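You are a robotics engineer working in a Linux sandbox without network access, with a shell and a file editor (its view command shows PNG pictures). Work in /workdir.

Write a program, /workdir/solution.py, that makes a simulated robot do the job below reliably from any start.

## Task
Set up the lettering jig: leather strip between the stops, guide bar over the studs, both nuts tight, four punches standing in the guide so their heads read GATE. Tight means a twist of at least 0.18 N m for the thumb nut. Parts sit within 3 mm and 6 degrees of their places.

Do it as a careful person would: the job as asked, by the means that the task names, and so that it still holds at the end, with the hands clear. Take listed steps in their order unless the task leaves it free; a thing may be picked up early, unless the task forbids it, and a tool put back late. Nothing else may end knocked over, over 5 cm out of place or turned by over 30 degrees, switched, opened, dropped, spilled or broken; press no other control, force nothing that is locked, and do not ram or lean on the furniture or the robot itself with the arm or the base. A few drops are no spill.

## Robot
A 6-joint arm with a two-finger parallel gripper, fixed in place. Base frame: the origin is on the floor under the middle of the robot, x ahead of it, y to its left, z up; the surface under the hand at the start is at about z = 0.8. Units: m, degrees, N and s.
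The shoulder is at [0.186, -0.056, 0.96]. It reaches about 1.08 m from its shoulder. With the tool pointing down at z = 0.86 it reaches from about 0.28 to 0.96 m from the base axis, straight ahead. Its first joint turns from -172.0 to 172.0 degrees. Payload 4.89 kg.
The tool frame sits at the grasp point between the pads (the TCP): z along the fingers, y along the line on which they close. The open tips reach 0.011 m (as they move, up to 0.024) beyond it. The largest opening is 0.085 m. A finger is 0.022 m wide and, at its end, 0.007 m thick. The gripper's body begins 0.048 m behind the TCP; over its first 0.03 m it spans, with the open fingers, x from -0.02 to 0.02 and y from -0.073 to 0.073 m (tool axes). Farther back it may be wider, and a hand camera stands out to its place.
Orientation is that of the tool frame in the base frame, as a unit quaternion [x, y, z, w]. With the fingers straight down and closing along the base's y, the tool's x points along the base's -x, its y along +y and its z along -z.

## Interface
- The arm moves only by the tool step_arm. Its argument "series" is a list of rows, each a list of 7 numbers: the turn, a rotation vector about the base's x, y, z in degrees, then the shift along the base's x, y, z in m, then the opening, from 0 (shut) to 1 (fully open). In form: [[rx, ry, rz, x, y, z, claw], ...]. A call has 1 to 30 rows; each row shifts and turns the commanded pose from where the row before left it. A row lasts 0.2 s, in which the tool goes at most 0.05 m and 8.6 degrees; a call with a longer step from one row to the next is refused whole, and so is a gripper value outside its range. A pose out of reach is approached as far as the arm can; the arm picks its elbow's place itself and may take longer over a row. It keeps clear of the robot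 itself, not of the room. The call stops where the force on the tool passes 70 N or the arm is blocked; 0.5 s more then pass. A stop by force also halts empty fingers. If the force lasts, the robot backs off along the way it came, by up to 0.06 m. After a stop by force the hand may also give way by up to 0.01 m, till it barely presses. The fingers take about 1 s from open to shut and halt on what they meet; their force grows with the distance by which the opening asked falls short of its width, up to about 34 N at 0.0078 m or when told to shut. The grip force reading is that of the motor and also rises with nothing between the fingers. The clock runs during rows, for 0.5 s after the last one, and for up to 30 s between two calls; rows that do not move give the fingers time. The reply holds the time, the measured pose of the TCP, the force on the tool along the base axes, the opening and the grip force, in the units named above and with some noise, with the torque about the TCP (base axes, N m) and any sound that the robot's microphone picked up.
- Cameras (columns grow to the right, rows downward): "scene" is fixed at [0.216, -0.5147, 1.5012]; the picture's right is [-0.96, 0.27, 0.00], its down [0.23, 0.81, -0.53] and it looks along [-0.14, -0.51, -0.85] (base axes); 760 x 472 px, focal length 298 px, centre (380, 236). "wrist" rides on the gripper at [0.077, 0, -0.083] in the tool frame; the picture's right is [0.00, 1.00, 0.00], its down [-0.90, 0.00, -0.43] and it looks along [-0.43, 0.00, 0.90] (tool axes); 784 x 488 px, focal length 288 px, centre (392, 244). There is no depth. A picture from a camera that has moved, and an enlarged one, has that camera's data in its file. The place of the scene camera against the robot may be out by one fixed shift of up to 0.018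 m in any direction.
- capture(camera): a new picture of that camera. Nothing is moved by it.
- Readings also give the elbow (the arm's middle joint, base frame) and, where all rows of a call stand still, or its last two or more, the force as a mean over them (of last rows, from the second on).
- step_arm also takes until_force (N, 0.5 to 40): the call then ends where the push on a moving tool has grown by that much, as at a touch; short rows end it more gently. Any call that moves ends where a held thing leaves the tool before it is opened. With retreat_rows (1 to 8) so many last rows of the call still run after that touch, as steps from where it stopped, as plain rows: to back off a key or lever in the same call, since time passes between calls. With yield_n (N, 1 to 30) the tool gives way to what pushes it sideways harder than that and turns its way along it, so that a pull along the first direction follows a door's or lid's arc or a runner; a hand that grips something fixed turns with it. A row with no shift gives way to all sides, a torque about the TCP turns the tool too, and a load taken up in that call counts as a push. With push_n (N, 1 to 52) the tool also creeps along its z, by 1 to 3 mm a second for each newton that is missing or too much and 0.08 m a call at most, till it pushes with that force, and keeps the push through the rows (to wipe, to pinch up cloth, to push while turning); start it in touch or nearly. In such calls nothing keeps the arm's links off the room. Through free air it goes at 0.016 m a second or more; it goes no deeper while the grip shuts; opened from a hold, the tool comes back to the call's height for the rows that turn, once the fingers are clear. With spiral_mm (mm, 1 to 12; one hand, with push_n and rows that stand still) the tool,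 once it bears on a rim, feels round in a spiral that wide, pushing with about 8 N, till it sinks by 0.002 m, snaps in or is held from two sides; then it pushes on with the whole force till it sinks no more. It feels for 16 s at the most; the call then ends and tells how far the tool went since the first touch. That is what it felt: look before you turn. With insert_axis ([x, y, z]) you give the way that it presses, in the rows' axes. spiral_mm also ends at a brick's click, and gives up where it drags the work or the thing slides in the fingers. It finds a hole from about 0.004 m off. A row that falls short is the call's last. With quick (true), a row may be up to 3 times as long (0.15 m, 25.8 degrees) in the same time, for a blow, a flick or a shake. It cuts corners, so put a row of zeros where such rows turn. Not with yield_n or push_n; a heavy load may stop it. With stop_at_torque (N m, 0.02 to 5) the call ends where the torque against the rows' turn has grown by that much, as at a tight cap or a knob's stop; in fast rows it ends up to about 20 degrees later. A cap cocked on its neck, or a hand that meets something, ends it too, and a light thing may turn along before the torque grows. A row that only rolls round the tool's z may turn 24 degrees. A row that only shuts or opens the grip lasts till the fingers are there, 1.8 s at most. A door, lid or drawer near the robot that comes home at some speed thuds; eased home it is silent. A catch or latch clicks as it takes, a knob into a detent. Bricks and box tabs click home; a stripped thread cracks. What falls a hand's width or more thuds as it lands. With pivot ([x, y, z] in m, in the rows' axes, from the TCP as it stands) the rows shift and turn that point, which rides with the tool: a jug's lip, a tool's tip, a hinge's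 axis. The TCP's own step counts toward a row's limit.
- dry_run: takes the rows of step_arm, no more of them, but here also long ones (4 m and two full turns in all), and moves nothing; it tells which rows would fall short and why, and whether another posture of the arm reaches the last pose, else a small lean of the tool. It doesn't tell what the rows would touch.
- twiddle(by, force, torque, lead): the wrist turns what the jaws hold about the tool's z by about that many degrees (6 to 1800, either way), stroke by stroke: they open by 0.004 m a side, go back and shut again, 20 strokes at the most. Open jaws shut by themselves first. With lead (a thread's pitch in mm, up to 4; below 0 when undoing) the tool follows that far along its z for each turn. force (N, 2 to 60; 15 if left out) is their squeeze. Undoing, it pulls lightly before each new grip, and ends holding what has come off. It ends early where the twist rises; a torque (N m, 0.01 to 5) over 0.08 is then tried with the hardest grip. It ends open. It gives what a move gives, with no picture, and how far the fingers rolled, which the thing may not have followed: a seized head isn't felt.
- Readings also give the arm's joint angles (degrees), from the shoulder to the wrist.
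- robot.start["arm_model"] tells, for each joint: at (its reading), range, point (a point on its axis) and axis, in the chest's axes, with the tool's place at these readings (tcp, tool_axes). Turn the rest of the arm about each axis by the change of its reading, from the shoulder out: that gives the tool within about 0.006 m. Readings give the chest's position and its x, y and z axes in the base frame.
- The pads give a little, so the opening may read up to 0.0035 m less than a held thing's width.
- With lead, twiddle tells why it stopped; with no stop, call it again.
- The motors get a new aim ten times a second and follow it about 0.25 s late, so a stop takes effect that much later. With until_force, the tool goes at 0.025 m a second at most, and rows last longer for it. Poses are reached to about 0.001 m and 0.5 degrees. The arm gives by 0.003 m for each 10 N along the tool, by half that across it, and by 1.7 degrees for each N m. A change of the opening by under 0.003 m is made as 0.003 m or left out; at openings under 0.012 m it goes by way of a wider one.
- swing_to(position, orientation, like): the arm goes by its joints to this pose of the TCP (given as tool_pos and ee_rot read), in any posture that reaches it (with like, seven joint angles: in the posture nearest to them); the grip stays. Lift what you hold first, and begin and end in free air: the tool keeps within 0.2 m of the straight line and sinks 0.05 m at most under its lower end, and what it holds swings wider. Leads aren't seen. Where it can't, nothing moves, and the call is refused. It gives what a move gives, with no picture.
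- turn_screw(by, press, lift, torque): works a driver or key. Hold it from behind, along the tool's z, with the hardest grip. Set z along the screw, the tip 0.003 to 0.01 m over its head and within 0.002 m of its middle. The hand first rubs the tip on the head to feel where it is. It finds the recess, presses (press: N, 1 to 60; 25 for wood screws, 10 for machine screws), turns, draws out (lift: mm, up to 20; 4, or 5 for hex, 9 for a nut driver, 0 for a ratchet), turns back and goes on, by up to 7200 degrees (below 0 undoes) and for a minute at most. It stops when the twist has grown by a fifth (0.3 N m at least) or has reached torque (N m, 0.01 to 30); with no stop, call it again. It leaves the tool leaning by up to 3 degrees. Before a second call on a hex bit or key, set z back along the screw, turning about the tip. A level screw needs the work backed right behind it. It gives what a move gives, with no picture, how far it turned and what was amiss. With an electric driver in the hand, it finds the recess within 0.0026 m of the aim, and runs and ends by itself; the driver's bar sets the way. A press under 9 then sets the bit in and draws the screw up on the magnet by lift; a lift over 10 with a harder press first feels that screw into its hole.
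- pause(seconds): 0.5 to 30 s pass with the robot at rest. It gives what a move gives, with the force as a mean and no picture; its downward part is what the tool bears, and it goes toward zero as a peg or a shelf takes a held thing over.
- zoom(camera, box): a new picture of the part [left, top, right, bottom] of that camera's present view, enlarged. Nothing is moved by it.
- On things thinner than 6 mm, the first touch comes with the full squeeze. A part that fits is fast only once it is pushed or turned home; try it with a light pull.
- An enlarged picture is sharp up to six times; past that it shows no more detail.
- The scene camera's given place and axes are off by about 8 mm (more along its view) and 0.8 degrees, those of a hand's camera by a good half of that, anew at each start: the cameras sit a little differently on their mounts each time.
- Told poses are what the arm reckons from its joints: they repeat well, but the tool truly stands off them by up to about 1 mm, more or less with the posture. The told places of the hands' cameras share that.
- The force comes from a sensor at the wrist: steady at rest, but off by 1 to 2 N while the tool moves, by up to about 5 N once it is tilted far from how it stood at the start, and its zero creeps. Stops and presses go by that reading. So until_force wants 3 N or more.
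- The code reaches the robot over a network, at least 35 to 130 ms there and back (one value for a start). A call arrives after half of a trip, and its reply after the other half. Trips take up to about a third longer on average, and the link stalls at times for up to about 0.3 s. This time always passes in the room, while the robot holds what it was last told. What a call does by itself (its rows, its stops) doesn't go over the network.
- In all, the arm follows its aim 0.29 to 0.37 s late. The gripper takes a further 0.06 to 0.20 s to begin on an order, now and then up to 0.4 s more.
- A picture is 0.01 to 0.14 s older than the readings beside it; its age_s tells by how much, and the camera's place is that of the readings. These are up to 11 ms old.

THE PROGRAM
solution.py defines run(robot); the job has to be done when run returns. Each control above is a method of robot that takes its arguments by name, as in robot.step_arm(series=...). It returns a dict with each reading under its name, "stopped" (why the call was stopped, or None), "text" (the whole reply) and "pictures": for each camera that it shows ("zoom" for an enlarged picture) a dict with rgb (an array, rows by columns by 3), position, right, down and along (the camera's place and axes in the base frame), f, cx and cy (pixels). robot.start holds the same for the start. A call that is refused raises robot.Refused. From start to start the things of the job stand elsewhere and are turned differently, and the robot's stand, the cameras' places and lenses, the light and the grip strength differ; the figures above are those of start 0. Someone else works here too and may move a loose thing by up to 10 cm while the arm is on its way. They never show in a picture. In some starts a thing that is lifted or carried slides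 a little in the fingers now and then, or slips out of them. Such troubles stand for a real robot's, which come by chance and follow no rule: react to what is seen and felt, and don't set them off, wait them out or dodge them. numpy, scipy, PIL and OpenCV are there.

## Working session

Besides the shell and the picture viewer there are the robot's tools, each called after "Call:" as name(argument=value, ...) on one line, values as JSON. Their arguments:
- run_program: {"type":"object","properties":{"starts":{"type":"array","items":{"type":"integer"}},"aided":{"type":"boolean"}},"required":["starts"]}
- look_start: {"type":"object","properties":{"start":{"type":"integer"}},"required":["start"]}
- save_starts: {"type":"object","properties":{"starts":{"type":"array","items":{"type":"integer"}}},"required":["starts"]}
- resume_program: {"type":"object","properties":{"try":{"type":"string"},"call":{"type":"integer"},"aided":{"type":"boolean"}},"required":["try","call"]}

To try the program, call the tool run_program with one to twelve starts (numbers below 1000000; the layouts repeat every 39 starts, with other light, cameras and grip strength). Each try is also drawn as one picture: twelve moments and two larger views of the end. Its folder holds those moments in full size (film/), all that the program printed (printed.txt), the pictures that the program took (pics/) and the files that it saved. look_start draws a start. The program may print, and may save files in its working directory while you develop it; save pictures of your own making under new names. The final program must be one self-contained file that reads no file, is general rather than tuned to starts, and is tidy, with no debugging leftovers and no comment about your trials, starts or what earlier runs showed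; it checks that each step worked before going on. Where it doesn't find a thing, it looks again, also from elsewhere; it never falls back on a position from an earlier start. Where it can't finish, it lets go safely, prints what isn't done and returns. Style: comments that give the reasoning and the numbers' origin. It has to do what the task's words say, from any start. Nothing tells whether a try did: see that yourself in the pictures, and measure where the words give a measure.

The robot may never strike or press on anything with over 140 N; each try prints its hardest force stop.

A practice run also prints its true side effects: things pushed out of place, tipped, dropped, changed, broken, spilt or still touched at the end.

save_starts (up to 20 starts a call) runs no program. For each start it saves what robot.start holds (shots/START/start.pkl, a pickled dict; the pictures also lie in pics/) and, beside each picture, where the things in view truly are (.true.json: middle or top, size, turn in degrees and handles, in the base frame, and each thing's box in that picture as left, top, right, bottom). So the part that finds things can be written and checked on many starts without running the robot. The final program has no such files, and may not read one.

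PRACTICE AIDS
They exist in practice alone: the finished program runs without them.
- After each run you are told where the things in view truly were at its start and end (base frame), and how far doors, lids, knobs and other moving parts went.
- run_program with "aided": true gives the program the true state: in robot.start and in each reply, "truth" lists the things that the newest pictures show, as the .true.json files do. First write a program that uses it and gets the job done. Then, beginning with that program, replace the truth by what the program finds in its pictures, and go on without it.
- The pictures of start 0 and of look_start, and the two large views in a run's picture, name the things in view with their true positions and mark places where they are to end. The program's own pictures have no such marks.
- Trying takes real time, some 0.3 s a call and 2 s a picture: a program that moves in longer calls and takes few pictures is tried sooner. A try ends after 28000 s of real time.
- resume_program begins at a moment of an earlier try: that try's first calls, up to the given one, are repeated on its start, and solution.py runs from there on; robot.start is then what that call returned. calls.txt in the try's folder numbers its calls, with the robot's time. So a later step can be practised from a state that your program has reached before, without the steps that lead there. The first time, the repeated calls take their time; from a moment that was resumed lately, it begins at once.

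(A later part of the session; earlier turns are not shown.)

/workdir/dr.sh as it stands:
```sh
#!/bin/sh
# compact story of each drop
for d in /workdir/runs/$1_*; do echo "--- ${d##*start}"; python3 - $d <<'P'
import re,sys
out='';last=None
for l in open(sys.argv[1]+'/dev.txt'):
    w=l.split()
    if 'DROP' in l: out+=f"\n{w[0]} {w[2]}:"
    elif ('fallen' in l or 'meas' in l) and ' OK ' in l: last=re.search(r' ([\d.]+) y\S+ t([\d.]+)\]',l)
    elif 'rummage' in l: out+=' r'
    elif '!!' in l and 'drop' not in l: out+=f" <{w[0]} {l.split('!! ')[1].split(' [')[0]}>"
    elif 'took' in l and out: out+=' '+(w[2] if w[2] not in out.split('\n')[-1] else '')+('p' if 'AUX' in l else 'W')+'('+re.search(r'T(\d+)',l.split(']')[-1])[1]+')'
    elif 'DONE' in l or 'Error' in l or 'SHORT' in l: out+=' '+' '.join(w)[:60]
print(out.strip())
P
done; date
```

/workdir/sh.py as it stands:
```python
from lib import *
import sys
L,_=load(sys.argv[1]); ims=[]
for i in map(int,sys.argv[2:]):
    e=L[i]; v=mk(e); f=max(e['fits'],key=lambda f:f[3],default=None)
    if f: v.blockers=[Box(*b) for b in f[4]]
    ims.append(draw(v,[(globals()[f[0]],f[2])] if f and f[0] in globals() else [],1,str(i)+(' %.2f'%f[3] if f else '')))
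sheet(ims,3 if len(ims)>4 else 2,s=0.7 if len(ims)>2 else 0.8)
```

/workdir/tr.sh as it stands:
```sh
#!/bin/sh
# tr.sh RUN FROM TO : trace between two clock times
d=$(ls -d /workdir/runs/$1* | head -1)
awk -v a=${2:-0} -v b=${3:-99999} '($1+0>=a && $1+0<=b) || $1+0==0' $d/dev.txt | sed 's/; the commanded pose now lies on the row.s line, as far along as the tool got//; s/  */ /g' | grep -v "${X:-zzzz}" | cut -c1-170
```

Call:
run_program(starts=[0,4,9,10,12,15,24,28,29,39,44,56], aided=true)

```text
start 0: the program ran to its end; ended at 1237 s after 784 calls; force stops 0; side effects: none; picture: runs/028_start0/film.png
truly, at the start (base frame, m): lettering jig middle [0.377, -0.684, 0.826], turned -2.0 degrees; leather strip middle [0.154, -0.602, 0.812], turned -76.0 degrees; guide bar middle [0.401, -0.559, 0.809], turned -161.0 degrees; letter punch middle [0.515, -0.699, 0.835], turned 171.0 degrees; letter punch middle [0.522, -0.651, 0.835], turned 171.0 degrees; letter punch middle [0.562, -0.706, 0.835], turned 171.0 degrees; letter punch middle [0.57, -0.659, 0.835], turned 171.0 degrees; thumb nut middle [0.294, -0.773, 0.808], turned -58.0 degrees; thumb nut middle [0.178, -0.754, 0.808], turned -29.0 degrees; booklet middle [-0.148, -0.718, 0.802], turned 168.0 degrees; badge blank middle [-0.026, -0.723, 0.803], turned 168.0 degrees; booklet middle [-0.27, -0.694, 0.802], turned 168.0 degrees; badge blank middle [0.042, -0.737, 0.803], turned 168.0 degrees; badge press lever middle [-0.057, -1.085, 1.073], turned to -0.0 degrees (shut 0.0, open 75.0); booklet stapler arm middle [-0.215, -0.997, 0.85], turned to -0.0 degrees (shut 0.0, open 13.0); badge press ram middle [-0.013, -1.057, 0.907], slid to -0.0 (shut 0.0, open 0.041)
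truly, at the end (base frame, m): lettering jig middle [0.377, -0.684, 0.826], turned -2.0 degrees; leather strip middle [0.377, -0.684, 0.817], turned -2.0 degrees; guide bar middle [0.376, -0.684, 0.828], turned 178.0 degrees; letter punch middle [0.415, -0.686, 0.849], turned 178.0 degrees; letter punch middle [0.39, -0.684, 0.849], turned 178.0 degrees; letter punch middle [0.363, -0.684, 0.849], turned 178.0 degrees; letter punch middle [0.338, -0.684, 0.849], turned 178.0 degrees; thumb nut middle [0.451, -0.686, 0.851], turned -67.0 degrees; thumb nut middle [0.303, -0.681, 0.851], turned -17.0 degrees; pencil middle [0.38, -0.908, 0.895], turned -12.0 degrees; punch rack middle [0.542, -0.679, 0.81], turned 171.0 degrees; leather key fob middle [0.287, -0.889, 0.802], turned 168.0 degrees; pencil middle [0.424, -0.917, 0.895], turned -12.0 degrees; leather key fob middle [0.228, -0.877, 0.802], turned 168.0 degrees; pencil stand middle [0.424, -0.917, 0.825], turned 168.0 degrees; leather key fob middle [0.169, -0.865, 0.802], turned 168.0 degrees
truly, parts that move: badge press lever turns from 0 (shut) to 75 (open) degrees: -0 at the start, -0 to -0 on the way, -0 at the end; booklet stapler arm turns from 0 (shut) to 13 (open) degrees: -0 at the start, -0 to -0 on the way, -0 at the end; badge press ram slides from 0 (shut) to 41 (open) mm: -0 at the start, -0 to -0 on the way, -0 at the end
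trouble: a part slipped out of the fingers
trouble: a part slipped out of the fingers
trouble: drop
trouble: drop
trouble: a part slipped out of the fingers
trouble: drop
trouble: a part slipped out of the fingers

start 4: the program ran to its end; ended at 1280 s after 775 calls; force stops 0; side effects: none; picture: runs/028_start4/film.png
truly, at the start (base frame, m): lettering jig middle [0.369, -0.552, 0.826], turned -8.0 degrees; leather strip middle [0.185, -0.463, 0.802], turned 106.0 degrees; guide bar middle [0.395, -0.46, 0.809], turned 160.0 degrees; letter punch middle [0.546, -0.48, 0.835], turned 156.0 degrees; letter punch middle [0.565, -0.436, 0.835], turned 156.0 degrees; letter punch middle [0.59, -0.5, 0.835], turned 156.0 degrees; letter punch middle [0.609, -0.456, 0.835], turned 156.0 degrees; thumb nut middle [0.227, -0.597, 0.808], turned 23.0 degrees; thumb nut middle [0.147, -0.543, 0.808], turned 69.0 degrees; wooden rest middle [0.237, -0.427, 0.805], turned -100.0 degrees; badge blank middle [0.123, -0.651, 0.803], turned 170.0 degrees; badge blank middle [0.054, -0.639, 0.803], turned 170.0 degrees; badge blank middle [-0.015, -0.628, 0.803], turned 170.0 degrees
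truly, at the end (base frame, m): lettering jig middle [0.369, -0.552, 0.826], turned -7.0 degrees; leather strip middle [0.369, -0.552, 0.817], turned 172.0 degrees; guide bar middle [0.37, -0.552, 0.828], turned 173.0 degrees; letter punch middle [0.408, -0.557, 0.849], turned 173.0 degrees; letter punch middle [0.383, -0.554, 0.849], turned 173.0 degrees; letter punch middle [0.357, -0.55, 0.849], turned 173.0 degrees; letter punch middle [0.609, -0.456, 0.835], turned 156.0 degrees; thumb nut middle [0.296, -0.542, 0.851], turned 33.0 degrees; thumb nut middle [0.442, -0.561, 0.851], turned -180.0 degrees; wooden rest middle [0.237, -0.427, 0.805], turned -100.0 degrees; pencil middle [0.397, -0.798, 0.895], turned -10.0 degrees; punch rack middle [0.577, -0.468, 0.81], turned 156.0 degrees; leather key fob middle [0.304, -0.783, 0.802], turned 170.0 degrees; pencil middle [0.442, -0.806, 0.895], turned -10.0 degrees; leather key fob middle [0.245, -0.773, 0.802], turned 170.0 degrees; badge blank middle [0.123, -0.651, 0.803], turned 170.0 degrees
truly, parts that move: laminator power switch slides from 0 (shut) to 14 (open) mm: 0 at the start, 0 to 0 on the way, 0 at the end
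trouble: the fingers met something on the way down
trouble: drop
trouble: drop
trouble: a part slipped out of the fingers
trouble: drop
trouble: a part slipped out of the fingers
trouble: a part slipped out of the fingers
trouble: a part slipped out of the fingers
trouble: a part slipped out of the fingers

start 9: the program ran to its end; ended at 1325 s after 813 calls; force stops 2, the hardest at 117 N; side effects: none; picture: runs/028_start9/film.png
truly, at the start (base frame, m): lettering jig middle [0.504, -0.576, 0.826], turned 167.0 degrees; leather strip middle [0.382, -0.439, 0.812], turned -125.0 degrees; guide bar middle [0.571, -0.455, 0.809], turned -51.0 degrees; letter punch middle [0.671, -0.623, 0.835], turned 164.0 degrees; letter punch middle [0.685, -0.577, 0.835], turned 164.0 degrees; letter punch middle [0.717, -0.637, 0.835], turned 164.0 degrees; letter punch middle [0.731, -0.59, 0.835], turned 164.0 degrees; thumb nut middle [0.352, -0.594, 0.808], turned 86.0 degrees; thumb nut middle [0.291, -0.445, 0.808], turned -44.0 degrees; badge blank middle [0.171, -0.637, 0.803], turned 167.0 degrees; badge blank middle [0.103, -0.622, 0.803], turned 167.0 degrees; badge blank middle [0.239, -0.653, 0.803], turned 167.0 degrees; booklet middle [-0.018, -0.614, 0.802], turned 167.0 degrees; leather key fob middle [0.295, -0.769, 0.802], turned 167.0 degrees; wooden rest middle [0.382, -0.439, 0.805], turned -125.0 degrees; leather key fob middle [0.353, -0.782, 0.802], turned 167.0 degrees
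truly, at the end (base frame, m): lettering jig middle [0.504, -0.576, 0.826], turned 167.0 degrees; leather strip middle [0.503, -0.576, 0.817], turned -13.0 degrees; guide bar middle [0.505, -0.576, 0.828], turned -13.0 degrees; letter punch middle [0.543, -0.584, 0.849], turned 167.0 degrees; letter punch middle [0.517, -0.579, 0.849], turned 167.0 degrees; letter punch middle [0.492, -0.573, 0.849], turned 167.0 degrees; letter punch middle [0.467, -0.567, 0.849], turned 167.0 degrees; thumb nut middle [0.432, -0.559, 0.851], turned 90.0 degrees; thumb nut middle [0.576, -0.592, 0.851], turned 54.0 degrees; wooden rest middle [0.382, -0.439, 0.805], turned -125.0 degrees; pencil middle [0.497, -0.808, 0.895], turned -38.0 degrees; pencil middle [0.551, -0.811, 0.895], turned -6.0 degrees; punch rack middle [0.701, -0.607, 0.81], turned 164.0 degrees; leather key fob middle [0.412, -0.796, 0.802], turned 167.0 degrees; leather key fob middle [0.353, -0.782, 0.802], turned 167.0 degrees; badge blank middle [0.239, -0.653, 0.803], turned 167.0 degrees
truly, parts that move: eyelet press ram slides from 0 (shut) to 41 (open) mm: -0 at the start, -0 to -0 on the way, -0 at the end
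trouble: drop
trouble: the fingers met something on the way down
trouble: the arm was stopped (stopped in row 6: the force on the tool passed its limit at 117 N (the readings are from after the stop); the commanded pose is now the measured one)
trouble: the arm was stopped (stopped in row 6: the force on the tool passed its limit at 70 N (the readings are from after the stop); the commanded pose is now the measured one)
trouble: drop
trouble: drop
trouble: a part slipped out of the fingers
trouble: drop
trouble: the fingers met something on the way down

start 10: the program ran to its end; ended at 191 s after 122 calls; force stops 0; side effects: none; picture: runs/028_start10/film.png
truly, at the start (base frame, m): lettering jig middle [0.485, 0.488, 0.826], turned -96.0 degrees; leather strip middle [0.367, 0.358, 0.81], turned 170.0 degrees; guide bar middle [0.385, 0.527, 0.809], turned -98.0 degrees; letter punch middle [0.501, 0.643, 0.835], turned -104.0 degrees; letter punch middle [0.455, 0.654, 0.835], turned -104.0 degrees; letter punch middle [0.513, 0.689, 0.835], turned -104.0 degrees; letter punch middle [0.466, 0.701, 0.835], turned -104.0 degrees; thumb nut middle [0.503, 0.342, 0.808], turned 77.0 degrees; thumb nut middle [0.578, 0.397, 0.808], turned 7.0 degrees; wooden rest middle [0.365, 0.334, 0.805], turned -6.0 degrees; badge blank middle [0.596, 0.236, 0.803], turned -96.0 degrees; badge blank middle [0.59, 0.166, 0.803], turned -96.0 degrees; badge blank middle [0.583, 0.097, 0.803], turned -96.0 degrees; booklet middle [0.591, -0.025, 0.802], turned -96.0 degrees
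truly, at the end (base frame, m): lettering jig middle [0.485, 0.488, 0.826], turned -96.0 degrees; leather strip middle [0.369, 0.364, 0.808], turned 174.0 degrees; guide bar middle [0.385, 0.527, 0.809], turned -98.0 degrees; letter punch middle [0.501, 0.643, 0.835], turned -104.0 degrees; letter punch middle [0.455, 0.654, 0.835], turned -104.0 degrees; letter punch middle [0.513, 0.689, 0.835], turned -104.0 degrees; letter punch middle [0.466, 0.701, 0.835], turned -104.0 degrees; thumb nut middle [0.503, 0.342, 0.808], turned 77.0 degrees; thumb nut middle [0.578, 0.397, 0.808], turned 7.0 degrees; wooden rest middle [0.365, 0.333, 0.805], turned -6.0 degrees; badge blank middle [0.596, 0.236, 0.803], turned -96.0 degrees; badge blank middle [0.59, 0.166, 0.803], turned -96.0 degrees; punch rack middle [0.484, 0.672, 0.81], turned -104.0 degrees; leather key fob middle [0.704, 0.306, 0.802], turned -96.0 degrees; leather key fob middle [0.709, 0.366, 0.802], turned -96.0 degrees; leather key fob middle [0.715, 0.425, 0.802], turned -96.0 degrees
trouble: the fingers met something on the way down
trouble: the fingers met something on the way down
trouble: the fingers met something on the way down
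trouble: the fingers met something on the way down

start 12: the program ran to its end; ended at 1254 s after 771 calls; force stops 0; side effects: none; picture: runs/028_start12/film.png
truly, at the start (base frame, m): lettering jig middle [0.57, -0.359, 0.826], turned -67.0 degrees; leather strip middle [0.337, -0.341, 0.812], turned -112.0 degrees; guide bar middle [0.475, -0.218, 0.809], turned -156.0 degrees; letter punch middle [0.677, -0.281, 0.835], turned -163.0 degrees; letter punch middle [0.663, -0.235, 0.835], turned -163.0 degrees; letter punch middle [0.723, -0.267, 0.835], turned -163.0 degrees; letter punch middle [0.709, -0.221, 0.835], turned -163.0 degrees; thumb nut middle [0.46, -0.313, 0.808], turned 19.0 degrees; thumb nut middle [0.324, -0.448, 0.808], turned 34.0 degrees; wooden rest middle [0.337, -0.341, 0.805], turned -112.0 degrees; badge blank middle [0.337, -0.54, 0.803], turned -168.0 degrees; pencil middle [0.646, -0.576, 0.895], turned 12.0 degrees; leather key fob middle [0.494, -0.608, 0.802], turned -168.0 degrees; pencil middle [0.69, -0.567, 0.895], turned 12.0 degrees; leather key fob middle [0.436, -0.621, 0.802], turned -168.0 degrees; badge blank middle [0.268, -0.554, 0.803], turned -168.0 degrees
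truly, at the end (base frame, m): lettering jig middle [0.571, -0.359, 0.826], turned -67.0 degrees; leather strip middle [0.57, -0.359, 0.817], turned -67.0 degrees; guide bar middle [0.571, -0.36, 0.828], turned 113.0 degrees; letter punch middle [0.587, -0.396, 0.849], turned 113.0 degrees; letter punch middle [0.576, -0.371, 0.849], turned 113.0 degrees; letter punch middle [0.566, -0.347, 0.849], turned 113.0 degrees; letter punch middle [0.557, -0.324, 0.849], turned 113.0 degrees; thumb nut middle [0.6, -0.427, 0.851], turned -84.0 degrees; thumb nut middle [0.542, -0.291, 0.851], turned 70.0 degrees; punch rack middle [0.695, -0.25, 0.81], turned -162.0 degrees; wooden rest middle [0.337, -0.341, 0.805], turned -112.0 degrees; pencil middle [0.69, -0.567, 0.895], turned 12.0 degrees; pencil stand middle [0.69, -0.567, 0.825], turned -168.0 degrees; pencil middle [0.734, -0.558, 0.895], turned 12.0 degrees; leather key fob middle [0.553, -0.596, 0.802], turned -168.0 degrees; leather key fob middle [0.494, -0.608, 0.802], turned -168.0 degrees
truly, parts that move: laminator power switch slides from 0 (shut) to 14 (open) mm: 0 at the start, 0 to 0 on the way, 0 at the end
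trouble: drop
trouble: drop
trouble: drop
trouble: drop
trouble: drop
trouble: drop

start 15: the program ran to its end; ended at 1217 s after 747 calls; force stops 0; side effects: none; picture: runs/028_start15/film.png
truly, at the start (base frame, m): lettering jig middle [0.529, -0.53, 0.826], turned 177.0 degrees; leather strip middle [0.308, -0.464, 0.812], turned 5.0 degrees; guide bar middle [0.607, -0.4, 0.809], turned 156.0 degrees; letter punch middle [0.688, -0.58, 0.835], turned -178.0 degrees; letter punch middle [0.687, -0.532, 0.835], turned -178.0 degrees; letter punch middle [0.736, -0.578, 0.835], turned -178.0 degrees; letter punch middle [0.735, -0.53, 0.835], turned -178.0 degrees; thumb nut middle [0.355, -0.538, 0.808], turned 12.0 degrees; thumb nut middle [0.428, -0.644, 0.808], turned -8.0 degrees
truly, at the end (base frame, m): lettering jig middle [0.529, -0.53, 0.826], turned 177.0 degrees; leather strip middle [0.529, -0.53, 0.817], turned -2.0 degrees; guide bar middle [0.529, -0.53, 0.828], turned 177.0 degrees; letter punch middle [0.568, -0.532, 0.849], turned 177.0 degrees; letter punch middle [0.542, -0.53, 0.849], turned 177.0 degrees; letter punch middle [0.516, -0.529, 0.849], turned 177.0 degrees; letter punch middle [0.491, -0.527, 0.849], turned 177.0 degrees; thumb nut middle [0.603, -0.533, 0.851], turned 24.0 degrees; thumb nut middle [0.455, -0.526, 0.851], turned 2.0 degrees; wooden rest middle [0.305, -0.444, 0.805], turned -80.0 degrees; punch rack middle [0.712, -0.555, 0.81], turned -178.0 degrees; pencil middle [0.573, -0.767, 0.895], turned -3.0 degrees; badge blank middle [0.283, -0.654, 0.803], turned 177.0 degrees; leather key fob middle [0.418, -0.76, 0.802], turned 177.0 degrees; pencil middle [0.618,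 -0.769, 0.895], turned -3.0 degrees; pencil stand middle [0.618, -0.769, 0.825], turned 177.0 degrees
truly, parts that move: eyelet press ram slides from 0 (shut) to 41 (open) mm: -0 at the start, -0 to -0 on the way, -0 at the end; laminator power switch slides from 0 (shut) to 14 (open) mm: 0 at the start, 0 to 0 on the way, 0 at the end
trouble: drop
trouble: drop
trouble: drop
trouble: drop
trouble: drop
trouble: the fingers closed to 0 mm

start 24: the program ran to its end; ended at 1183 s after 687 calls; force stops 0; side effects: none; picture: runs/028_start24/film.png
truly, at the start (base frame, m): lettering jig middle [0.349, -0.601, 0.826], turned 168.0 degrees; leather strip middle [0.256, -0.465, 0.812], turned -78.0 degrees; guide bar middle [0.417, -0.489, 0.809], turned 137.0 degrees; letter punch middle [0.536, -0.538, 0.835], turned 153.0 degrees; letter punch middle [0.558, -0.495, 0.835], turned 153.0 degrees; letter punch middle [0.579, -0.56, 0.835], turned 153.0 degrees; letter punch middle [0.601, -0.517, 0.835], turned 153.0 degrees; thumb nut middle [0.208, -0.559, 0.808], turned 5.0 degrees; thumb nut middle [0.153, -0.491, 0.808], turned 88.0 degrees; badge blank middle [-0.031, -0.659, 0.803], turned 169.0 degrees; badge blank middle [0.038, -0.672, 0.803], turned 169.0 degrees; booklet middle [-0.152, -0.657, 0.802], turned 169.0 degrees; badge blank middle [0.107, -0.685, 0.803], turned 169.0 degrees; wooden rest middle [0.256, -0.465, 0.805], turned -78.0 degrees; leather key fob middle [0.167, -0.798, 0.802], turned 169.0 degrees; leather key fob middle [0.226, -0.809, 0.802], turned 169.0 degrees
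truly, at the end (base frame, m): lettering jig middle [0.291, -0.574, 0.826], turned 167.0 degrees; leather strip middle [0.29, -0.573, 0.817], turned -13.0 degrees; guide bar middle [0.29, -0.573, 0.828], turned 167.0 degrees; letter punch middle [0.328, -0.582, 0.849], turned 167.0 degrees; letter punch middle [0.302, -0.576, 0.849], turned 167.0 degrees; letter punch middle [0.277, -0.57, 0.849], turned 167.0 degrees; thumb nut middle [0.218, -0.558, 0.851], turned 13.0 degrees; thumb nut middle [0.363, -0.59, 0.851], turned -42.0 degrees; wooden rest middle [0.256, -0.465, 0.805], turned -78.0 degrees; badge blank middle [0.107, -0.685, 0.803], turned 169.0 degrees; leather key fob middle [0.226, -0.809, 0.802], turned 169.0 degrees; leather key fob middle [0.285, -0.821, 0.802], turned 169.0 degrees; leather key fob middle [0.167, -0.798, 0.802], turned 169.0 degrees; badge blank middle [0.038, -0.672, 0.803], turned 169.0 degrees; pencil middle [0.378, -0.838, 0.895], turned -11.0 degrees; pencil middle [0.423, -0.846, 0.895], turned -11.0 degrees
truly, parts that move: eyelet press ram slides from 0 (shut) to 41 (open) mm: -0 at the start, -0 to -0 on the way, -0 at the end; laminator power switch slides from 0 (shut) to 14 (open) mm: 0 at the start, 0 to 0 on the way, 0 at the end
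trouble: drop
trouble: the second nut is nowhere to be seen
trouble: the fingers met something on the way down
trouble: the fingers met something on the way down
trouble: drop

start 28: the program ran to its end; ended at 1177 s after 693 calls; force stops 0; side effects: none; picture: runs/028_start28/film.png
truly, at the start (base frame, m): lettering jig middle [0.763, -0.427, 0.826], turned -165.0 degrees; leather strip middle [0.567, -0.347, 0.812], turned -52.0 degrees; guide bar middle [0.7, -0.298, 0.809], turned -146.0 degrees; letter punch middle [0.883, -0.301, 0.835], turned -179.0 degrees; letter punch middle [0.883, -0.253, 0.835], turned -179.0 degrees; letter punch middle [0.931, -0.301, 0.835], turned -179.0 degrees; letter punch middle [0.931, -0.253, 0.835], turned -179.0 degrees; thumb nut middle [0.664, -0.596, 0.808], turned -22.0 degrees; thumb nut middle [0.554, -0.47, 0.808], turned 8.0 degrees; wooden rest middle [0.567, -0.347, 0.805], turned -52.0 degrees; badge blank middle [0.566, -0.619, 0.803], turned -165.0 degrees; badge blank middle [0.498, -0.636, 0.803], turned -165.0 degrees
truly, at the end (base frame, m): lettering jig middle [0.764, -0.427, 0.826], turned -165.0 degrees; guide bar middle [0.764, -0.427, 0.828], turned -166.0 degrees; letter punch middle [0.802, -0.417, 0.849], turned -166.0 degrees; letter punch middle [0.777, -0.423, 0.849], turned -165.0 degrees; letter punch middle [0.752, -0.43, 0.849], turned -165.0 degrees; letter punch middle [0.726, -0.436, 0.849], turned -165.0 degrees; thumb nut middle [0.835, -0.408, 0.851], turned -60.0 degrees; thumb nut middle [0.692, -0.445, 0.851], turned 23.0 degrees; wooden rest middle [0.567, -0.347, 0.805], turned -52.0 degrees; pencil middle [0.877, -0.64, 0.895], turned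 15.0 degrees; leather key fob middle [0.785, -0.664, 0.802], turned -165.0 degrees; punch rack middle [0.907, -0.277, 0.81], turned -180.0 degrees; badge blank middle [0.566, -0.619, 0.803], turned -165.0 degrees; leather key fob middle [0.727, -0.68, 0.802], turned -165.0 degrees; pencil middle [0.92, -0.628, 0.895], turned 15.0 degrees; pencil stand middle [0.92, -0.628, 0.825], turned -165.0 degrees
trouble: the fingers closed to 0 mm
trouble: a part slipped out of the fingers
trouble: drop
trouble: drop
trouble: drop
trouble: drop
trouble: drop

start 29: the program ran to its end; ended at 1199 s after 733 calls; force stops 0; side effects: none; picture: runs/028_start29/film.png
truly, at the start (base frame, m): lettering jig middle [0.386, -0.705, 0.826], turned 165.0 degrees; leather strip middle [0.2, -0.596, 0.812], turned -139.0 degrees; guide bar middle [0.417, -0.561, 0.809], turned 152.0 degrees; letter punch middle [0.57, -0.726, 0.835], turned 158.0 degrees; letter punch middle [0.588, -0.681, 0.835], turned 158.0 degrees; letter punch middle [0.615, -0.744, 0.835], turned 158.0 degrees; letter punch middle [0.633, -0.7, 0.835], turned 158.0 degrees; thumb nut middle [0.281, -0.798, 0.808], turned 6.0 degrees; thumb nut middle [0.186, -0.801, 0.808], turned 20.0 degrees; badge blank middle [-0.016, -0.738, 0.803], turned 165.0 degrees; wooden rest middle [0.2, -0.596, 0.805], turned -139.0 degrees; badge blank middle [0.051, -0.756, 0.803], turned 165.0 degrees; booklet middle [-0.137, -0.726, 0.802], turned 165.0 degrees; badge blank middle [0.119, -0.774, 0.803], turned 165.0 degrees; booklet middle [-0.258, -0.694, 0.802], turned 165.0 degrees
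truly, at the end (base frame, m): lettering jig middle [0.386, -0.705, 0.826], turned 165.0 degrees; leather strip middle [0.386, -0.705, 0.817], turned -15.0 degrees; guide bar middle [0.386, -0.705, 0.828], turned 165.0 degrees; letter punch middle [0.424, -0.715, 0.849], turned 165.0 degrees; letter punch middle [0.398, -0.709, 0.849], turned 165.0 degrees; letter punch middle [0.374, -0.702, 0.849], turned 165.0 degrees; letter punch middle [0.349, -0.695, 0.849], turned 165.0 degrees; thumb nut middle [0.457, -0.724, 0.851], turned 145.0 degrees; thumb nut middle [0.314, -0.686, 0.851], turned 33.0 degrees; wooden rest middle [0.2, -0.596, 0.805], turned -139.0 degrees; pencil middle [0.379, -0.946, 0.895], turned -15.0 degrees; leather key fob middle [0.229, -0.906, 0.802], turned 165.0 degrees; pencil middle [0.422, -0.957, 0.895], turned -15.0 degrees; leather key fob middle [0.285, -0.935, 0.802], turned 167.0 degrees; punch rack middle [0.602, -0.713, 0.81], turned 158.0 degrees; pencil stand middle [0.422, -0.957, 0.825], turned 165.0 degrees
truly, parts that move: eyelet press ram slides from 0 (shut) to 41 (open) mm: -0 at the start, -0 to -0 on the way, -0 at the end; eyelet press lever turns from 0 (shut) to 75 (open) degrees: -0 at the start, -0 to -0 on the way, -0 at the end
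trouble: drop
trouble: drop
trouble: drop
trouble: drop
trouble: drop

start 39: the program ran to its end; ended at 1284 s after 761 calls; force stops 0; side effects: none; picture: runs/028_start39/film.png
truly, at the start (base frame, m): lettering jig middle [0.377, -0.684, 0.826], turned -2.0 degrees; leather strip middle [0.154, -0.602, 0.812], turned -76.0 degrees; guide bar middle [0.401, -0.559, 0.809], turned -161.0 degrees; letter punch middle [0.515, -0.699, 0.835], turned 171.0 degrees; letter punch middle [0.522, -0.651, 0.835], turned 171.0 degrees; letter punch middle [0.562, -0.706, 0.835], turned 171.0 degrees; letter punch middle [0.57, -0.659, 0.835], turned 171.0 degrees; thumb nut middle [0.294, -0.773, 0.808], turned -58.0 degrees; thumb nut middle [0.178, -0.754, 0.808], turned -29.0 degrees; wooden rest middle [0.154, -0.602, 0.805], turned -76.0 degrees; badge blank middle [-0.026, -0.723, 0.803], turned 168.0 degrees; badge blank middle [0.042, -0.737, 0.803], turned 168.0 degrees; badge blank middle [0.111, -0.751, 0.803], turned 168.0 degrees; booklet middle [-0.148, -0.718, 0.802], turned 168.0 degrees
truly, at the end (base frame, m): lettering jig middle [0.377, -0.684, 0.826], turned -2.0 degrees; leather strip middle [0.377, -0.685, 0.817], turned -2.0 degrees; guide bar middle [0.378, -0.683, 0.828], turned 178.0 degrees; letter punch middle [0.416, -0.685, 0.849], turned 178.0 degrees; letter punch middle [0.391, -0.684, 0.849], turned 178.0 degrees; letter punch middle [0.365, -0.683, 0.849], turned 178.0 degrees; letter punch middle [0.338, -0.681, 0.849], turned 178.0 degrees; thumb nut middle [0.451, -0.686, 0.851], turned 101.0 degrees; thumb nut middle [0.303, -0.681, 0.851], turned -13.0 degrees; punch rack middle [0.514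, -0.692, 0.81], turned 178.0 degrees; pencil middle [0.38, -0.908, 0.895], turned -12.0 degrees; wooden rest middle [0.154, -0.602, 0.805], turned -76.0 degrees; leather key fob middle [0.287, -0.889, 0.802], turned 168.0 degrees; pencil middle [0.424, -0.917, 0.895], turned -12.0 degrees; leather key fob middle [0.228, -0.877, 0.802], turned 168.0 degrees; badge blank middle [0.111, -0.751, 0.803], turned 168.0 degrees
truly, parts that move: laminator power switch slides from 0 (shut) to 14 (open) mm: 0 at the start, 0 to 0 on the way, 0 at the end
trouble: the fingers closed to 0 mm
trouble: drop
trouble: drop
trouble: drop
trouble: drop
trouble: drop

start 44: the program ran to its end; ended at 1228 s after 664 calls; force stops 0; side effects: none; picture: runs/028_start44/film.png
truly, at the start (base frame, m): lettering jig middle [0.4, -0.657, 0.826], turned 176.0 degrees; leather strip middle [0.272, -0.545, 0.812], turned -77.0 degrees; guide bar middle [0.42, -0.523, 0.809], turned 139.0 degrees; letter punch middle [0.562, -0.716, 0.835], turned -157.0 degrees; letter punch middle [0.543, -0.672, 0.835], turned -157.0 degrees; letter punch middle [0.606, -0.697, 0.835], turned -157.0 degrees; letter punch middle [0.587, -0.652, 0.835], turned -157.0 degrees; thumb nut middle [0.309, -0.757, 0.808], turned 10.0 degrees; thumb nut middle [0.254, -0.663, 0.808], turned 11.0 degrees; badge blank middle [0.011, -0.765, 0.803], turned 176.0 degrees; badge blank middle [0.081, -0.77, 0.803], turned 176.0 degrees; booklet middle [-0.11, -0.776, 0.802], turned 176.0 degrees; badge blank middle [0.151, -0.774, 0.803], turned 176.0 degrees; wooden rest middle [0.272, -0.545, 0.805], turned -77.0 degrees; booklet middle [-0.234, -0.767, 0.802], turned 176.0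 degrees
truly, at the end (base frame, m): lettering jig middle [0.4, -0.657, 0.826], turned 176.0 degrees; guide bar middle [0.401, -0.657, 0.828], turned 176.0 degrees; letter punch middle [0.44, -0.66, 0.849], turned 176.0 degrees; letter punch middle [0.414, -0.658, 0.849], turned 176.0 degrees; letter punch middle [0.388, -0.656, 0.849], turned 175.0 degrees; letter punch middle [0.362, -0.655, 0.849], turned 176.0 degrees; thumb nut middle [0.474, -0.662, 0.851], turned -91.0 degrees; thumb nut middle [0.327, -0.652, 0.851], turned 35.0 degrees; wooden rest middle [0.272, -0.545, 0.805], turned -77.0 degrees; pencil middle [0.438, -0.895, 0.895], turned -4.0 degrees; leather key fob middle [0.343, -0.888, 0.802], turned 176.0 degrees; badge blank middle [0.151, -0.774, 0.803], turned 176.0 degrees; leather key fob middle [0.284, -0.884, 0.802], turned 176.0 degrees; pencil middle [0.483, -0.898, 0.895], turned -4.0 degrees; pencil stand middle [0.483, -0.898, 0.825], turned 176.0 degrees; leather key fob middle [0.224, -0.88, 0.802], turned 176.0 degrees
truly, parts that move: laminator power switch slides from 0 (shut) to 14 (open) mm: 0 at the start, 0 to 0 on the way, 0 at the end
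trouble: drop
trouble: drop
trouble: drop
trouble: it does not go into its place
trouble: a part slipped out of the fingers
trouble: drop

start 56: the program ran to its end; ended at 825 s after 508 calls; force stops 0; side effects: fob t is still touched; picture: runs/028_start56/film.png
truly, at the start (base frame, m): lettering jig middle [0.321, 0.648, 0.826], turned -126.0 degrees; leather strip middle [0.235, 0.392, 0.812], turned -11.0 degrees; guide bar middle [0.171, 0.601, 0.809], turned -77.0 degrees; letter punch middle [0.187, 0.769, 0.835], turned -80.0 degrees; letter punch middle [0.14, 0.761, 0.835], turned -80.0 degrees; letter punch middle [0.179, 0.817, 0.835], turned -80.0 degrees; letter punch middle [0.132, 0.808, 0.835], turned -80.0 degrees; thumb nut middle [0.404, 0.513, 0.808], turned 101.0 degrees; thumb nut middle [0.413, 0.416, 0.808], turned -74.0 degrees; wooden rest middle [0.235, 0.392, 0.805], turned -11.0 degrees; punch rack middle [0.16, 0.789, 0.81], turned -80.0 degrees; pencil middle [0.525, 0.731, 0.895], turned 104.0 degrees; badge blank middle [0.497, 0.42, 0.803], turned -76.0 degrees
truly, at the end (base frame, m): lettering jig middle [0.32, 0.645, 0.826], turned -127.0 degrees; leather strip middle [0.32, 0.645, 0.817], turned 52.0 degrees; guide bar middle [0.319, 0.645, 0.828], turned -127.0 degrees; letter punch middle [0.343, 0.677, 0.849], turned -127.0 degrees; letter punch middle [0.327, 0.656, 0.849], turned -126.0 degrees; letter punch middle [0.297, 0.312, 0.892], turned -15.0 degrees; letter punch middle [0.132, 0.808, 0.835], turned -80.0 degrees; thumb nut middle [0.365, 0.704, 0.851], turned -101.0 degrees; thumb nut middle [0.276, 0.586, 0.851], turned -56.0 degrees; wooden rest middle [0.235, 0.392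, 0.805], turned -11.0 degrees; badge blank middle [0.514, 0.352, 0.803], turned -76.0 degrees; badge blank middle [0.497, 0.42, 0.803], turned -76.0 degrees; badge blank middle [0.53, 0.284, 0.803], turned -76.0 degrees; booklet middle [0.578, 0.172, 0.802], turned -76.0 degrees; leather key fob middle [0.575, 0.522, 0.802], turned -76.0 degrees; leather key fob middle [0.561, 0.58, 0.802], turned -76.0 degrees
trouble: drop
trouble: drop
trouble: a part slipped out of the fingers
trouble: a part slipped out of the fingers
trouble: the desk is not felt where it should be
trouble: the desk is not felt where it should be
trouble: the desk is not felt where it should be
trouble: the desk is not felt where it should be
```

```bash
cd /workdir && ./dr.sh 028 | sed 's/the fingers met something on the way down/met/g; s/a part slipped out of the fingers/slip/g; s/(stopped in[^>]*//g'; X='letter\|A_JIG' ./tr.sh 028_start10 40 200
```

```text
--- 0
<189.7 slip> r secondp(90) <254.8 slip> r W(0) GW(0) AW(0)
410.9 A: r p(90) p(90) W(0) TW(0)
606.7 T: r r p(90) p(90) W(0) EW(0) <860.4 slip> r W(0)
930.2 E: r p(73) p(90) W(0) <1077.0 slip> r p(90) p(90) W(0) 1237.0 == DONE test
--- 10
r <80.8 met> r <133.8 met> <161.2 met> <190.1 met>
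--- 12
176.7 second: r p(179) p(180) p(90) W(0) GW(0) AW(0)
438.5 A: r p(0) W(0) TW(0)
567.6 T: r p(89) p(90) W(0) EW(0)
773.2 E: r p(90) p(90) W(0)
927.9 E: r p(90) p(90) W(0)
1086.8 E: r p(90) p(90) W(0) 1254.4 == DONE test
--- 15
180.5 second: r r r r r r r p(88) p(90) W(0) GW(0) AW(0)
485.4 A: r p(0) W(0) TW(0)
624.5 T: r p(90) p(90) W(0) EW(0)
818.5 E: r p(90) p(90) W(0)
965.9 E: r <1037.9 the fingers closed to 0 mm> r p(90) p(90) W(0) 1216.9 == DONE test
--- 24
198.6 second: r r r r r r r r <317.2 the second nut is nowhere to be seen> r r r r r r r r p(89) <523.4 met> barW(0) r W(0) W(0) r <732.0 met> r W(0) p(90) r W(0) GW(0) AW(0)
1024.8 A: r p(0) W(0) TW(0) 1182.7 == DONE test
--- 28
<150.9 the fingers closed to 0 mm> r firstW(0) <212.0 slip> r W(0) secondW(0)
315.8 second: r W(0) GW(0) AW(0)
470.5 A: r p(0) W(0) TW(0)
622.8 T: r p(89) p(90) W(0) EW(0)
840.4 E: r p(90) p(90) W(0)
1007.2 E: r p(90) p(90) W(0) 1177.2 == DONE test
--- 29
186.6 second: r r r r r r r p(90) p(90) W(0) GW(0) AW(0)
492.2 A: r p(90) p(90) W(0) TW(0)
684.7 T: r p(91) p(90) W(0) EW(0)
886.7 E: r p(90) p(90) W(0)
1037.4 E: r p(90) p(90) W(0) 1198.5 == DONE test
--- 39
<182.3 the fingers closed to 0 mm> r secondW(0)
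246.4 second: r p(179) p(180) p(90) W(0) GW(0) AW(0)
506.7 A: r p(90) p(90) W(0) TW(0)
771.8 T: r p(90) p(90) W(0) EW(0)
972.5 E: r p(90) p(90) W(0)
1123.2 E: r p(90) p(90) W(0) 1284.2 == DONE test
--- 4
<55.6 met> stripW(0) barW(0) firstW(0) secondW(0)
202.2 second: r p(180) p(180) p(90) W(0) GW(0) AW(0)
477.4 A: r p(0) <537.2 slip> r p(90) p(90) W(0) TW(0)
767.6 T: r p(90) p(90) <886.0 slip> r p(90) <966.9 slip> r p(90) <1038.2 slip> r p(90) p(90) <1153.3 slip> r p(90) W(0) 1279.5 == DONE test
--- 44
193.0 second: r W(0) GW(0) AW(0)
360.8 A: r p(90) r p(90) W(0) TW(0)
604.5 T: r p(90) p(90) W(0) <852.8 it does not go into its place> <859.1 slip> r W(0) EW(0)
1013.3 E: r p(90) p(90) W(0) 1228.3 == DONE test
--- 56
229.8 second: r W(0) GW(0) AW(0)
381.6 A: r p(0) W(0) TW(0) <515.0 slip> r p(90) p(90) <635.6 slip> r p(90) p(90) p(0) <783.5 the desk is not felt where it should be> <793.3 the desk is not felt where it should be> <803.1 the desk is not felt where it should be> <812.7 the desk is not felt where it should be>
--- 9
189.8 second: r r r r r r r r <347.6 met> <378.1 the arm was stopped > <405.5 the arm was stopped > r p(89) p(90) W(0) GW(0) AW(0)
637.7 A: r p(0) W(0) TW(0)
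779.3 T: r p(90) p(90) <896.5 slip> r p(90) W(0) EW(0)
1059.5 E: r p(90) <1175.7 met> p(90) p(90) W(0) 1324.8 == DONE test
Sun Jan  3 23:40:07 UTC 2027
 43.8 meas [19, 20] A_STRIP NO [367.5 355.3 804.2 y169.5 t2.6] s0.64 300 d0.5
 43.8 search strip
 43.8 rummage strip [0.37 0.36 0.8 ]
 52.5 fallen [21, 22, 23] A_STRIP OK [366.9 356.1 808.3 y169.7 t26.5] s0.88 450
 52.5 fallen [21, 22, 23] A_STRIP OK [366.8 356.1 808.3 y-10.3 t26.5] s0.88 450
 52.5 fallen [21, 22, 23] A_STRIP OK [367.2 355.3 805.5 y169.7 t13.3] s0.76 450
 52.5 fallen [21, 22, 23] A_STRIP OK [366.7 357.4 810.6 y-10.3 t14.5] s0.80 450
 52.5 fallen [21, 22, 23] A_STRIP OK [367.1 357.0 809.0 y170.9 t7.5] s0.74 450
 63.4 fallen [24, 25, 26] A_STRIP OK [366.8 356.1 808.4 y-10.4 t26.4] s0.86 450
 79.8 stop: r13: touch [374.1 355.9 832.1 y170.0 t179.8] [0.5, 0.0, 1.5] w42.4
 80.8 stop: r1: touch [374.3 355.5 832.1 y170.0 t179.8] [0.1, -0.4, 0.7] w42.4
 80.8 !! the fingers met something on the way down ['lay_strip', 'fetch', 'take', 'reach_down'] [374.3 355.5 832.1 y170.0 t179.8]
 88.5 == lay_strip strip
 97.6 fallen [32, 33, 34] A_STRIP NO [368.0 356.8 808.0 y-12.0 t23.3] s0.46 450
 97.6 search strip
 97.6 rummage strip [0.37 0.36 0.81]
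 105.4 fallen [35, 36, 37] A_STRIP OK [368.5 360.9 806.8 y-5.6 t25.1] s0.89 450
 105.4 fallen [35, 36, 37] A_STRIP OK [368.4 362.3 808.8 y-5.5 t13.5] s0.79 450
 105.4 fallen [35, 36, 37] A_STRIP OK [368.5 362.6 809.3 y-5.6 t9.8] s0.77 450
 105.4 fallen [35, 36, 37] A_STRIP OK [368.4 362.1 803.4 y172.9 t24.6] s0.73 450
 116.2 fallen [38, 39, 40] A_STRIP OK [368.6 361.1 806.2 y-5.6 t24.8] s0.84 450
 132.8 stop: r13: touch [369.2 362.0 831.7 y173.8 t179.9] [0.3, -0.1, 1.2] w43.3
 133.8 stop: r1: touch [369.1 362.1 831.8 y173.8 t179.9] [0.4, -0.1, 1.2] w43.3
 133.8 !! the fingers met something on the way down ['lay_strip', 'fetch', 'take', 'reach_down'] [369.1 362.1 831.8 y173.8 t179.9]
 141.5 == lay_strip strip
 150.6 fallen [46, 47, 48] A_STRIP OK [368.7 361.2 806.1 y-5.5 t24.5] s0.84 450
 160.2 stop: r13: touch [399.2 359.4 831.6 y174.2 t179.7] [0.1, 0.1, 1.4] w43.3
 161.2 stop: r1: touch [399.0 359.1 831.6 y174.2 t179.9] [0.4, -0.2, 0.7] w43.3
 161.2 !! the fingers met something on the way down ['lay_strip', 'fetch', 'take', 'reach_down'] [399.0 359.1 831.6 y174.2 t179.9]
 169.2 == lay_strip strip
 178.3 fallen [51, 52, 53] A_STRIP OK [368.7 361.6 805.9 y-5.6 t24.0] s0.85 450
 189.1 stop: r13: touch [338.5 366.5 831.8 y173.7 t179.6] [0.0, 0.3, 1.3] w43.3
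 190.1 stop: r1: touch [338.5 366.4 831.8 y173.8 t179.8] [-0.2, -0.4, 0.7] w43.3
 190.1 !! the fingers met something on the way down ['lay_strip', 'fetch', 'take', 'reach_down'] [338.5 366.4 831.8 y173.8 t179.8]
```

```bash
cd /workdir && python3 sh.py 028_start10 24 25 26 19
```

```text
(no output)
```

View /workdir/v/a.png

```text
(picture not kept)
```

```bash
cd /workdir && X='letter\|A_JIG\|offset' ./tr.sh 028_start9 189 480 | cut -c1-140
```

```text
 189.8 DROP second nut
 192.9 !! drop ['start_nut', '_insert'] [422.2 -583.4 915.5 y85.8 t151.5]
 193.8 search second nut
 193.8 rummage second nut [ 0.43 -0.58 0.9 ]
 210.9 meas [47] A_NUT NO [437.2 -572.7 800.0 y0.0 t0.0] s0.00 0 d0.0
 213.4 meas [49] A_NUT NO [433.4 -582.3 800.0 y0.0 t0.0] s0.00 0 d0.0
 216.3 meas [51] A_NUT NO [458.5 -578.5 800.0 y0.0 t0.0] s0.00 0 d0.0
 219.6 meas [53] A_NUT NO [422.4 -575.2 800.0 y0.0 t0.0] s0.00 0 d0.0
 222.5 meas [55] A_NUT NO [445.6 -558.6 800.0 y0.0 t0.0] s0.00 0 d0.0
 222.5 rummage second nut [ 0.43 -0.58 0.9 ]
 232.9 rummage second nut [ 0.59 -0.58 0.9 ]
 245.0 rummage second nut [ 0.51 -0.45 0.9 ]
 257.0 rummage second nut [ 0.35 -0.45 0.9 ]
 269.0 rummage second nut [ 0.27 -0.58 0.9 ]
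 281.2 rummage second nut [ 0.35 -0.72 0.9 ]
 293.2 rummage second nut [ 0.51 -0.72 0.9 ]
 305.2 fallen [74, 75, 76] A_NUT OK [515.4 -782.0 813.0 y-67.6 t89.9] s0.77 382
 305.2 fallen [74, 75, 76] A_NUT OK [515.4 -782.0 813.0 y106.8 t89.9] s0.77 382
 305.2 fallen [74, 75, 76] A_NUT OK [515.4 -781.8 813.5 y105.5 t88.2] s0.76 382
 316.3 fallen [77, 78, 79] A_NUT OK [515.4 -781.8 813.8 y-38.9 t89.4] s0.82 382
 335.0 meas [85, 86] A_BAR OK [503.6 -575.8 819.3 y-13.2 t0.4] s0.96 614 d0.2
 339.4 meas [87, 88] A_NUT OK [431.2 -558.6 843.0 y115.2 t0.4] s0.95 212 d0.1
 339.4 == start_nut second nut
 346.4 stop: r5: touch [519.4 -779.7 873.6 y106.7 t178.5] [-0.1, 0.2, 0.6] w28.8
 347.6 stop: r2: touch [519.6 -779.6 873.5 y106.7 t178.3] [0.0, 0.4, 1.1] w28.8
 347.6 !! the fingers met something on the way down ['start_nut', 'fetch', 'take', 'reach_down'] [519.6 -779.6 873.5 y106.7 t178.3]
 360.7 meas [91, 92] A_BAR OK [504.0 -575.8 819.0 y-13.2 t0.3] s0.96 616 d0.4
 365.1 meas [93, 94] A_NUT OK [431.2 -558.8 842.7 y118.5 t0.3] s0.95 212 d0.2
 365.1 == start_nut second nut
 374.9 fallen [95, 96, 97] A_NUT OK [515.4 -781.9 813.3 y-29.1 t89.2] s0.82 382
 378.1 stop: r6: the force on the tool passed its limit at 117 N (the readings are from after the stop) [508.0 -783.3 932.2 y-159.3 t175.3] 
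 378.1 !! the arm was stopped (stopped in row 6: the force on the tool passed its limit at 117 N (the readings are from after the stop); the
 387.0 meas [100, 101] A_BAR OK [503.8 -575.8 819.1 y-13.2 t0.5] s0.95 616 d0.2
 392.4 meas [102, 103] A_NUT OK [431.3 -558.8 842.7 y121.2 t0.2] s0.94 212 d0.2
 392.4 == start_nut second nut
 402.4 fallen [104, 105, 106] A_NUT OK [515.5 -781.4 813.1 y-22.2 t89.0] s0.73 382
 405.5 stop: r6: the force on the tool passed its limit at 70 N (the readings are from after the stop) [505.2 -780.4 924.6 y-158.4 t176.4] [
 405.5 !! the arm was stopped (stopped in row 6: the force on the tool passed its limit at 70 N (the readings are from after the stop); the 
 414.4 meas [109, 110] A_BAR OK [504.0 -576.0 819.1 y-13.2 t0.3] s0.95 616 d0.2
 419.8 meas [111, 112] A_NUT OK [431.3 -558.9 842.8 y123.4 t0.2] s0.94 212 d0.1
 419.8 == start_nut second nut
 429.6 fallen [113, 114, 115] A_NUT NO [516.2 -780.6 812.8 y-4.5 t88.0] s0.15 382
 429.6 search second nut
 429.6 rummage second nut [ 0.52 -0.78 0.81]
 437.9 fallen [116, 117, 118] A_NUT OK [514.2 -765.4 813.5 y102.4 t88.9] s0.81 382
 437.9 fallen [116, 117, 118] A_NUT OK [514.7 -765.2 813.7 y-63.3 t81.9] s0.77 350
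 437.9 fallen [116, 117, 118] A_NUT OK [513.9 -765.2 812.8 y100.9 t88.1] s0.78 382
 448.7 fallen [119, 120, 121] A_NUT OK [514.4 -765.1 813.3 y102.4 t89.0] s0.85 382
 471.2 took second nut [ 85.8 -27.8 27.8 -0.8 8. -20.4] w16.1 [-67.44 10.56 26.16] 16+12 l0 T89 AUX
 471.2 > park [514.2 -765.2 813.3 y102.5 t88.9]
 471.2 > set_down [270.7 -498.6 814.8 y60.0 t90.0] [514.2 -765.2 813.3 y102.5 t88.9]
```

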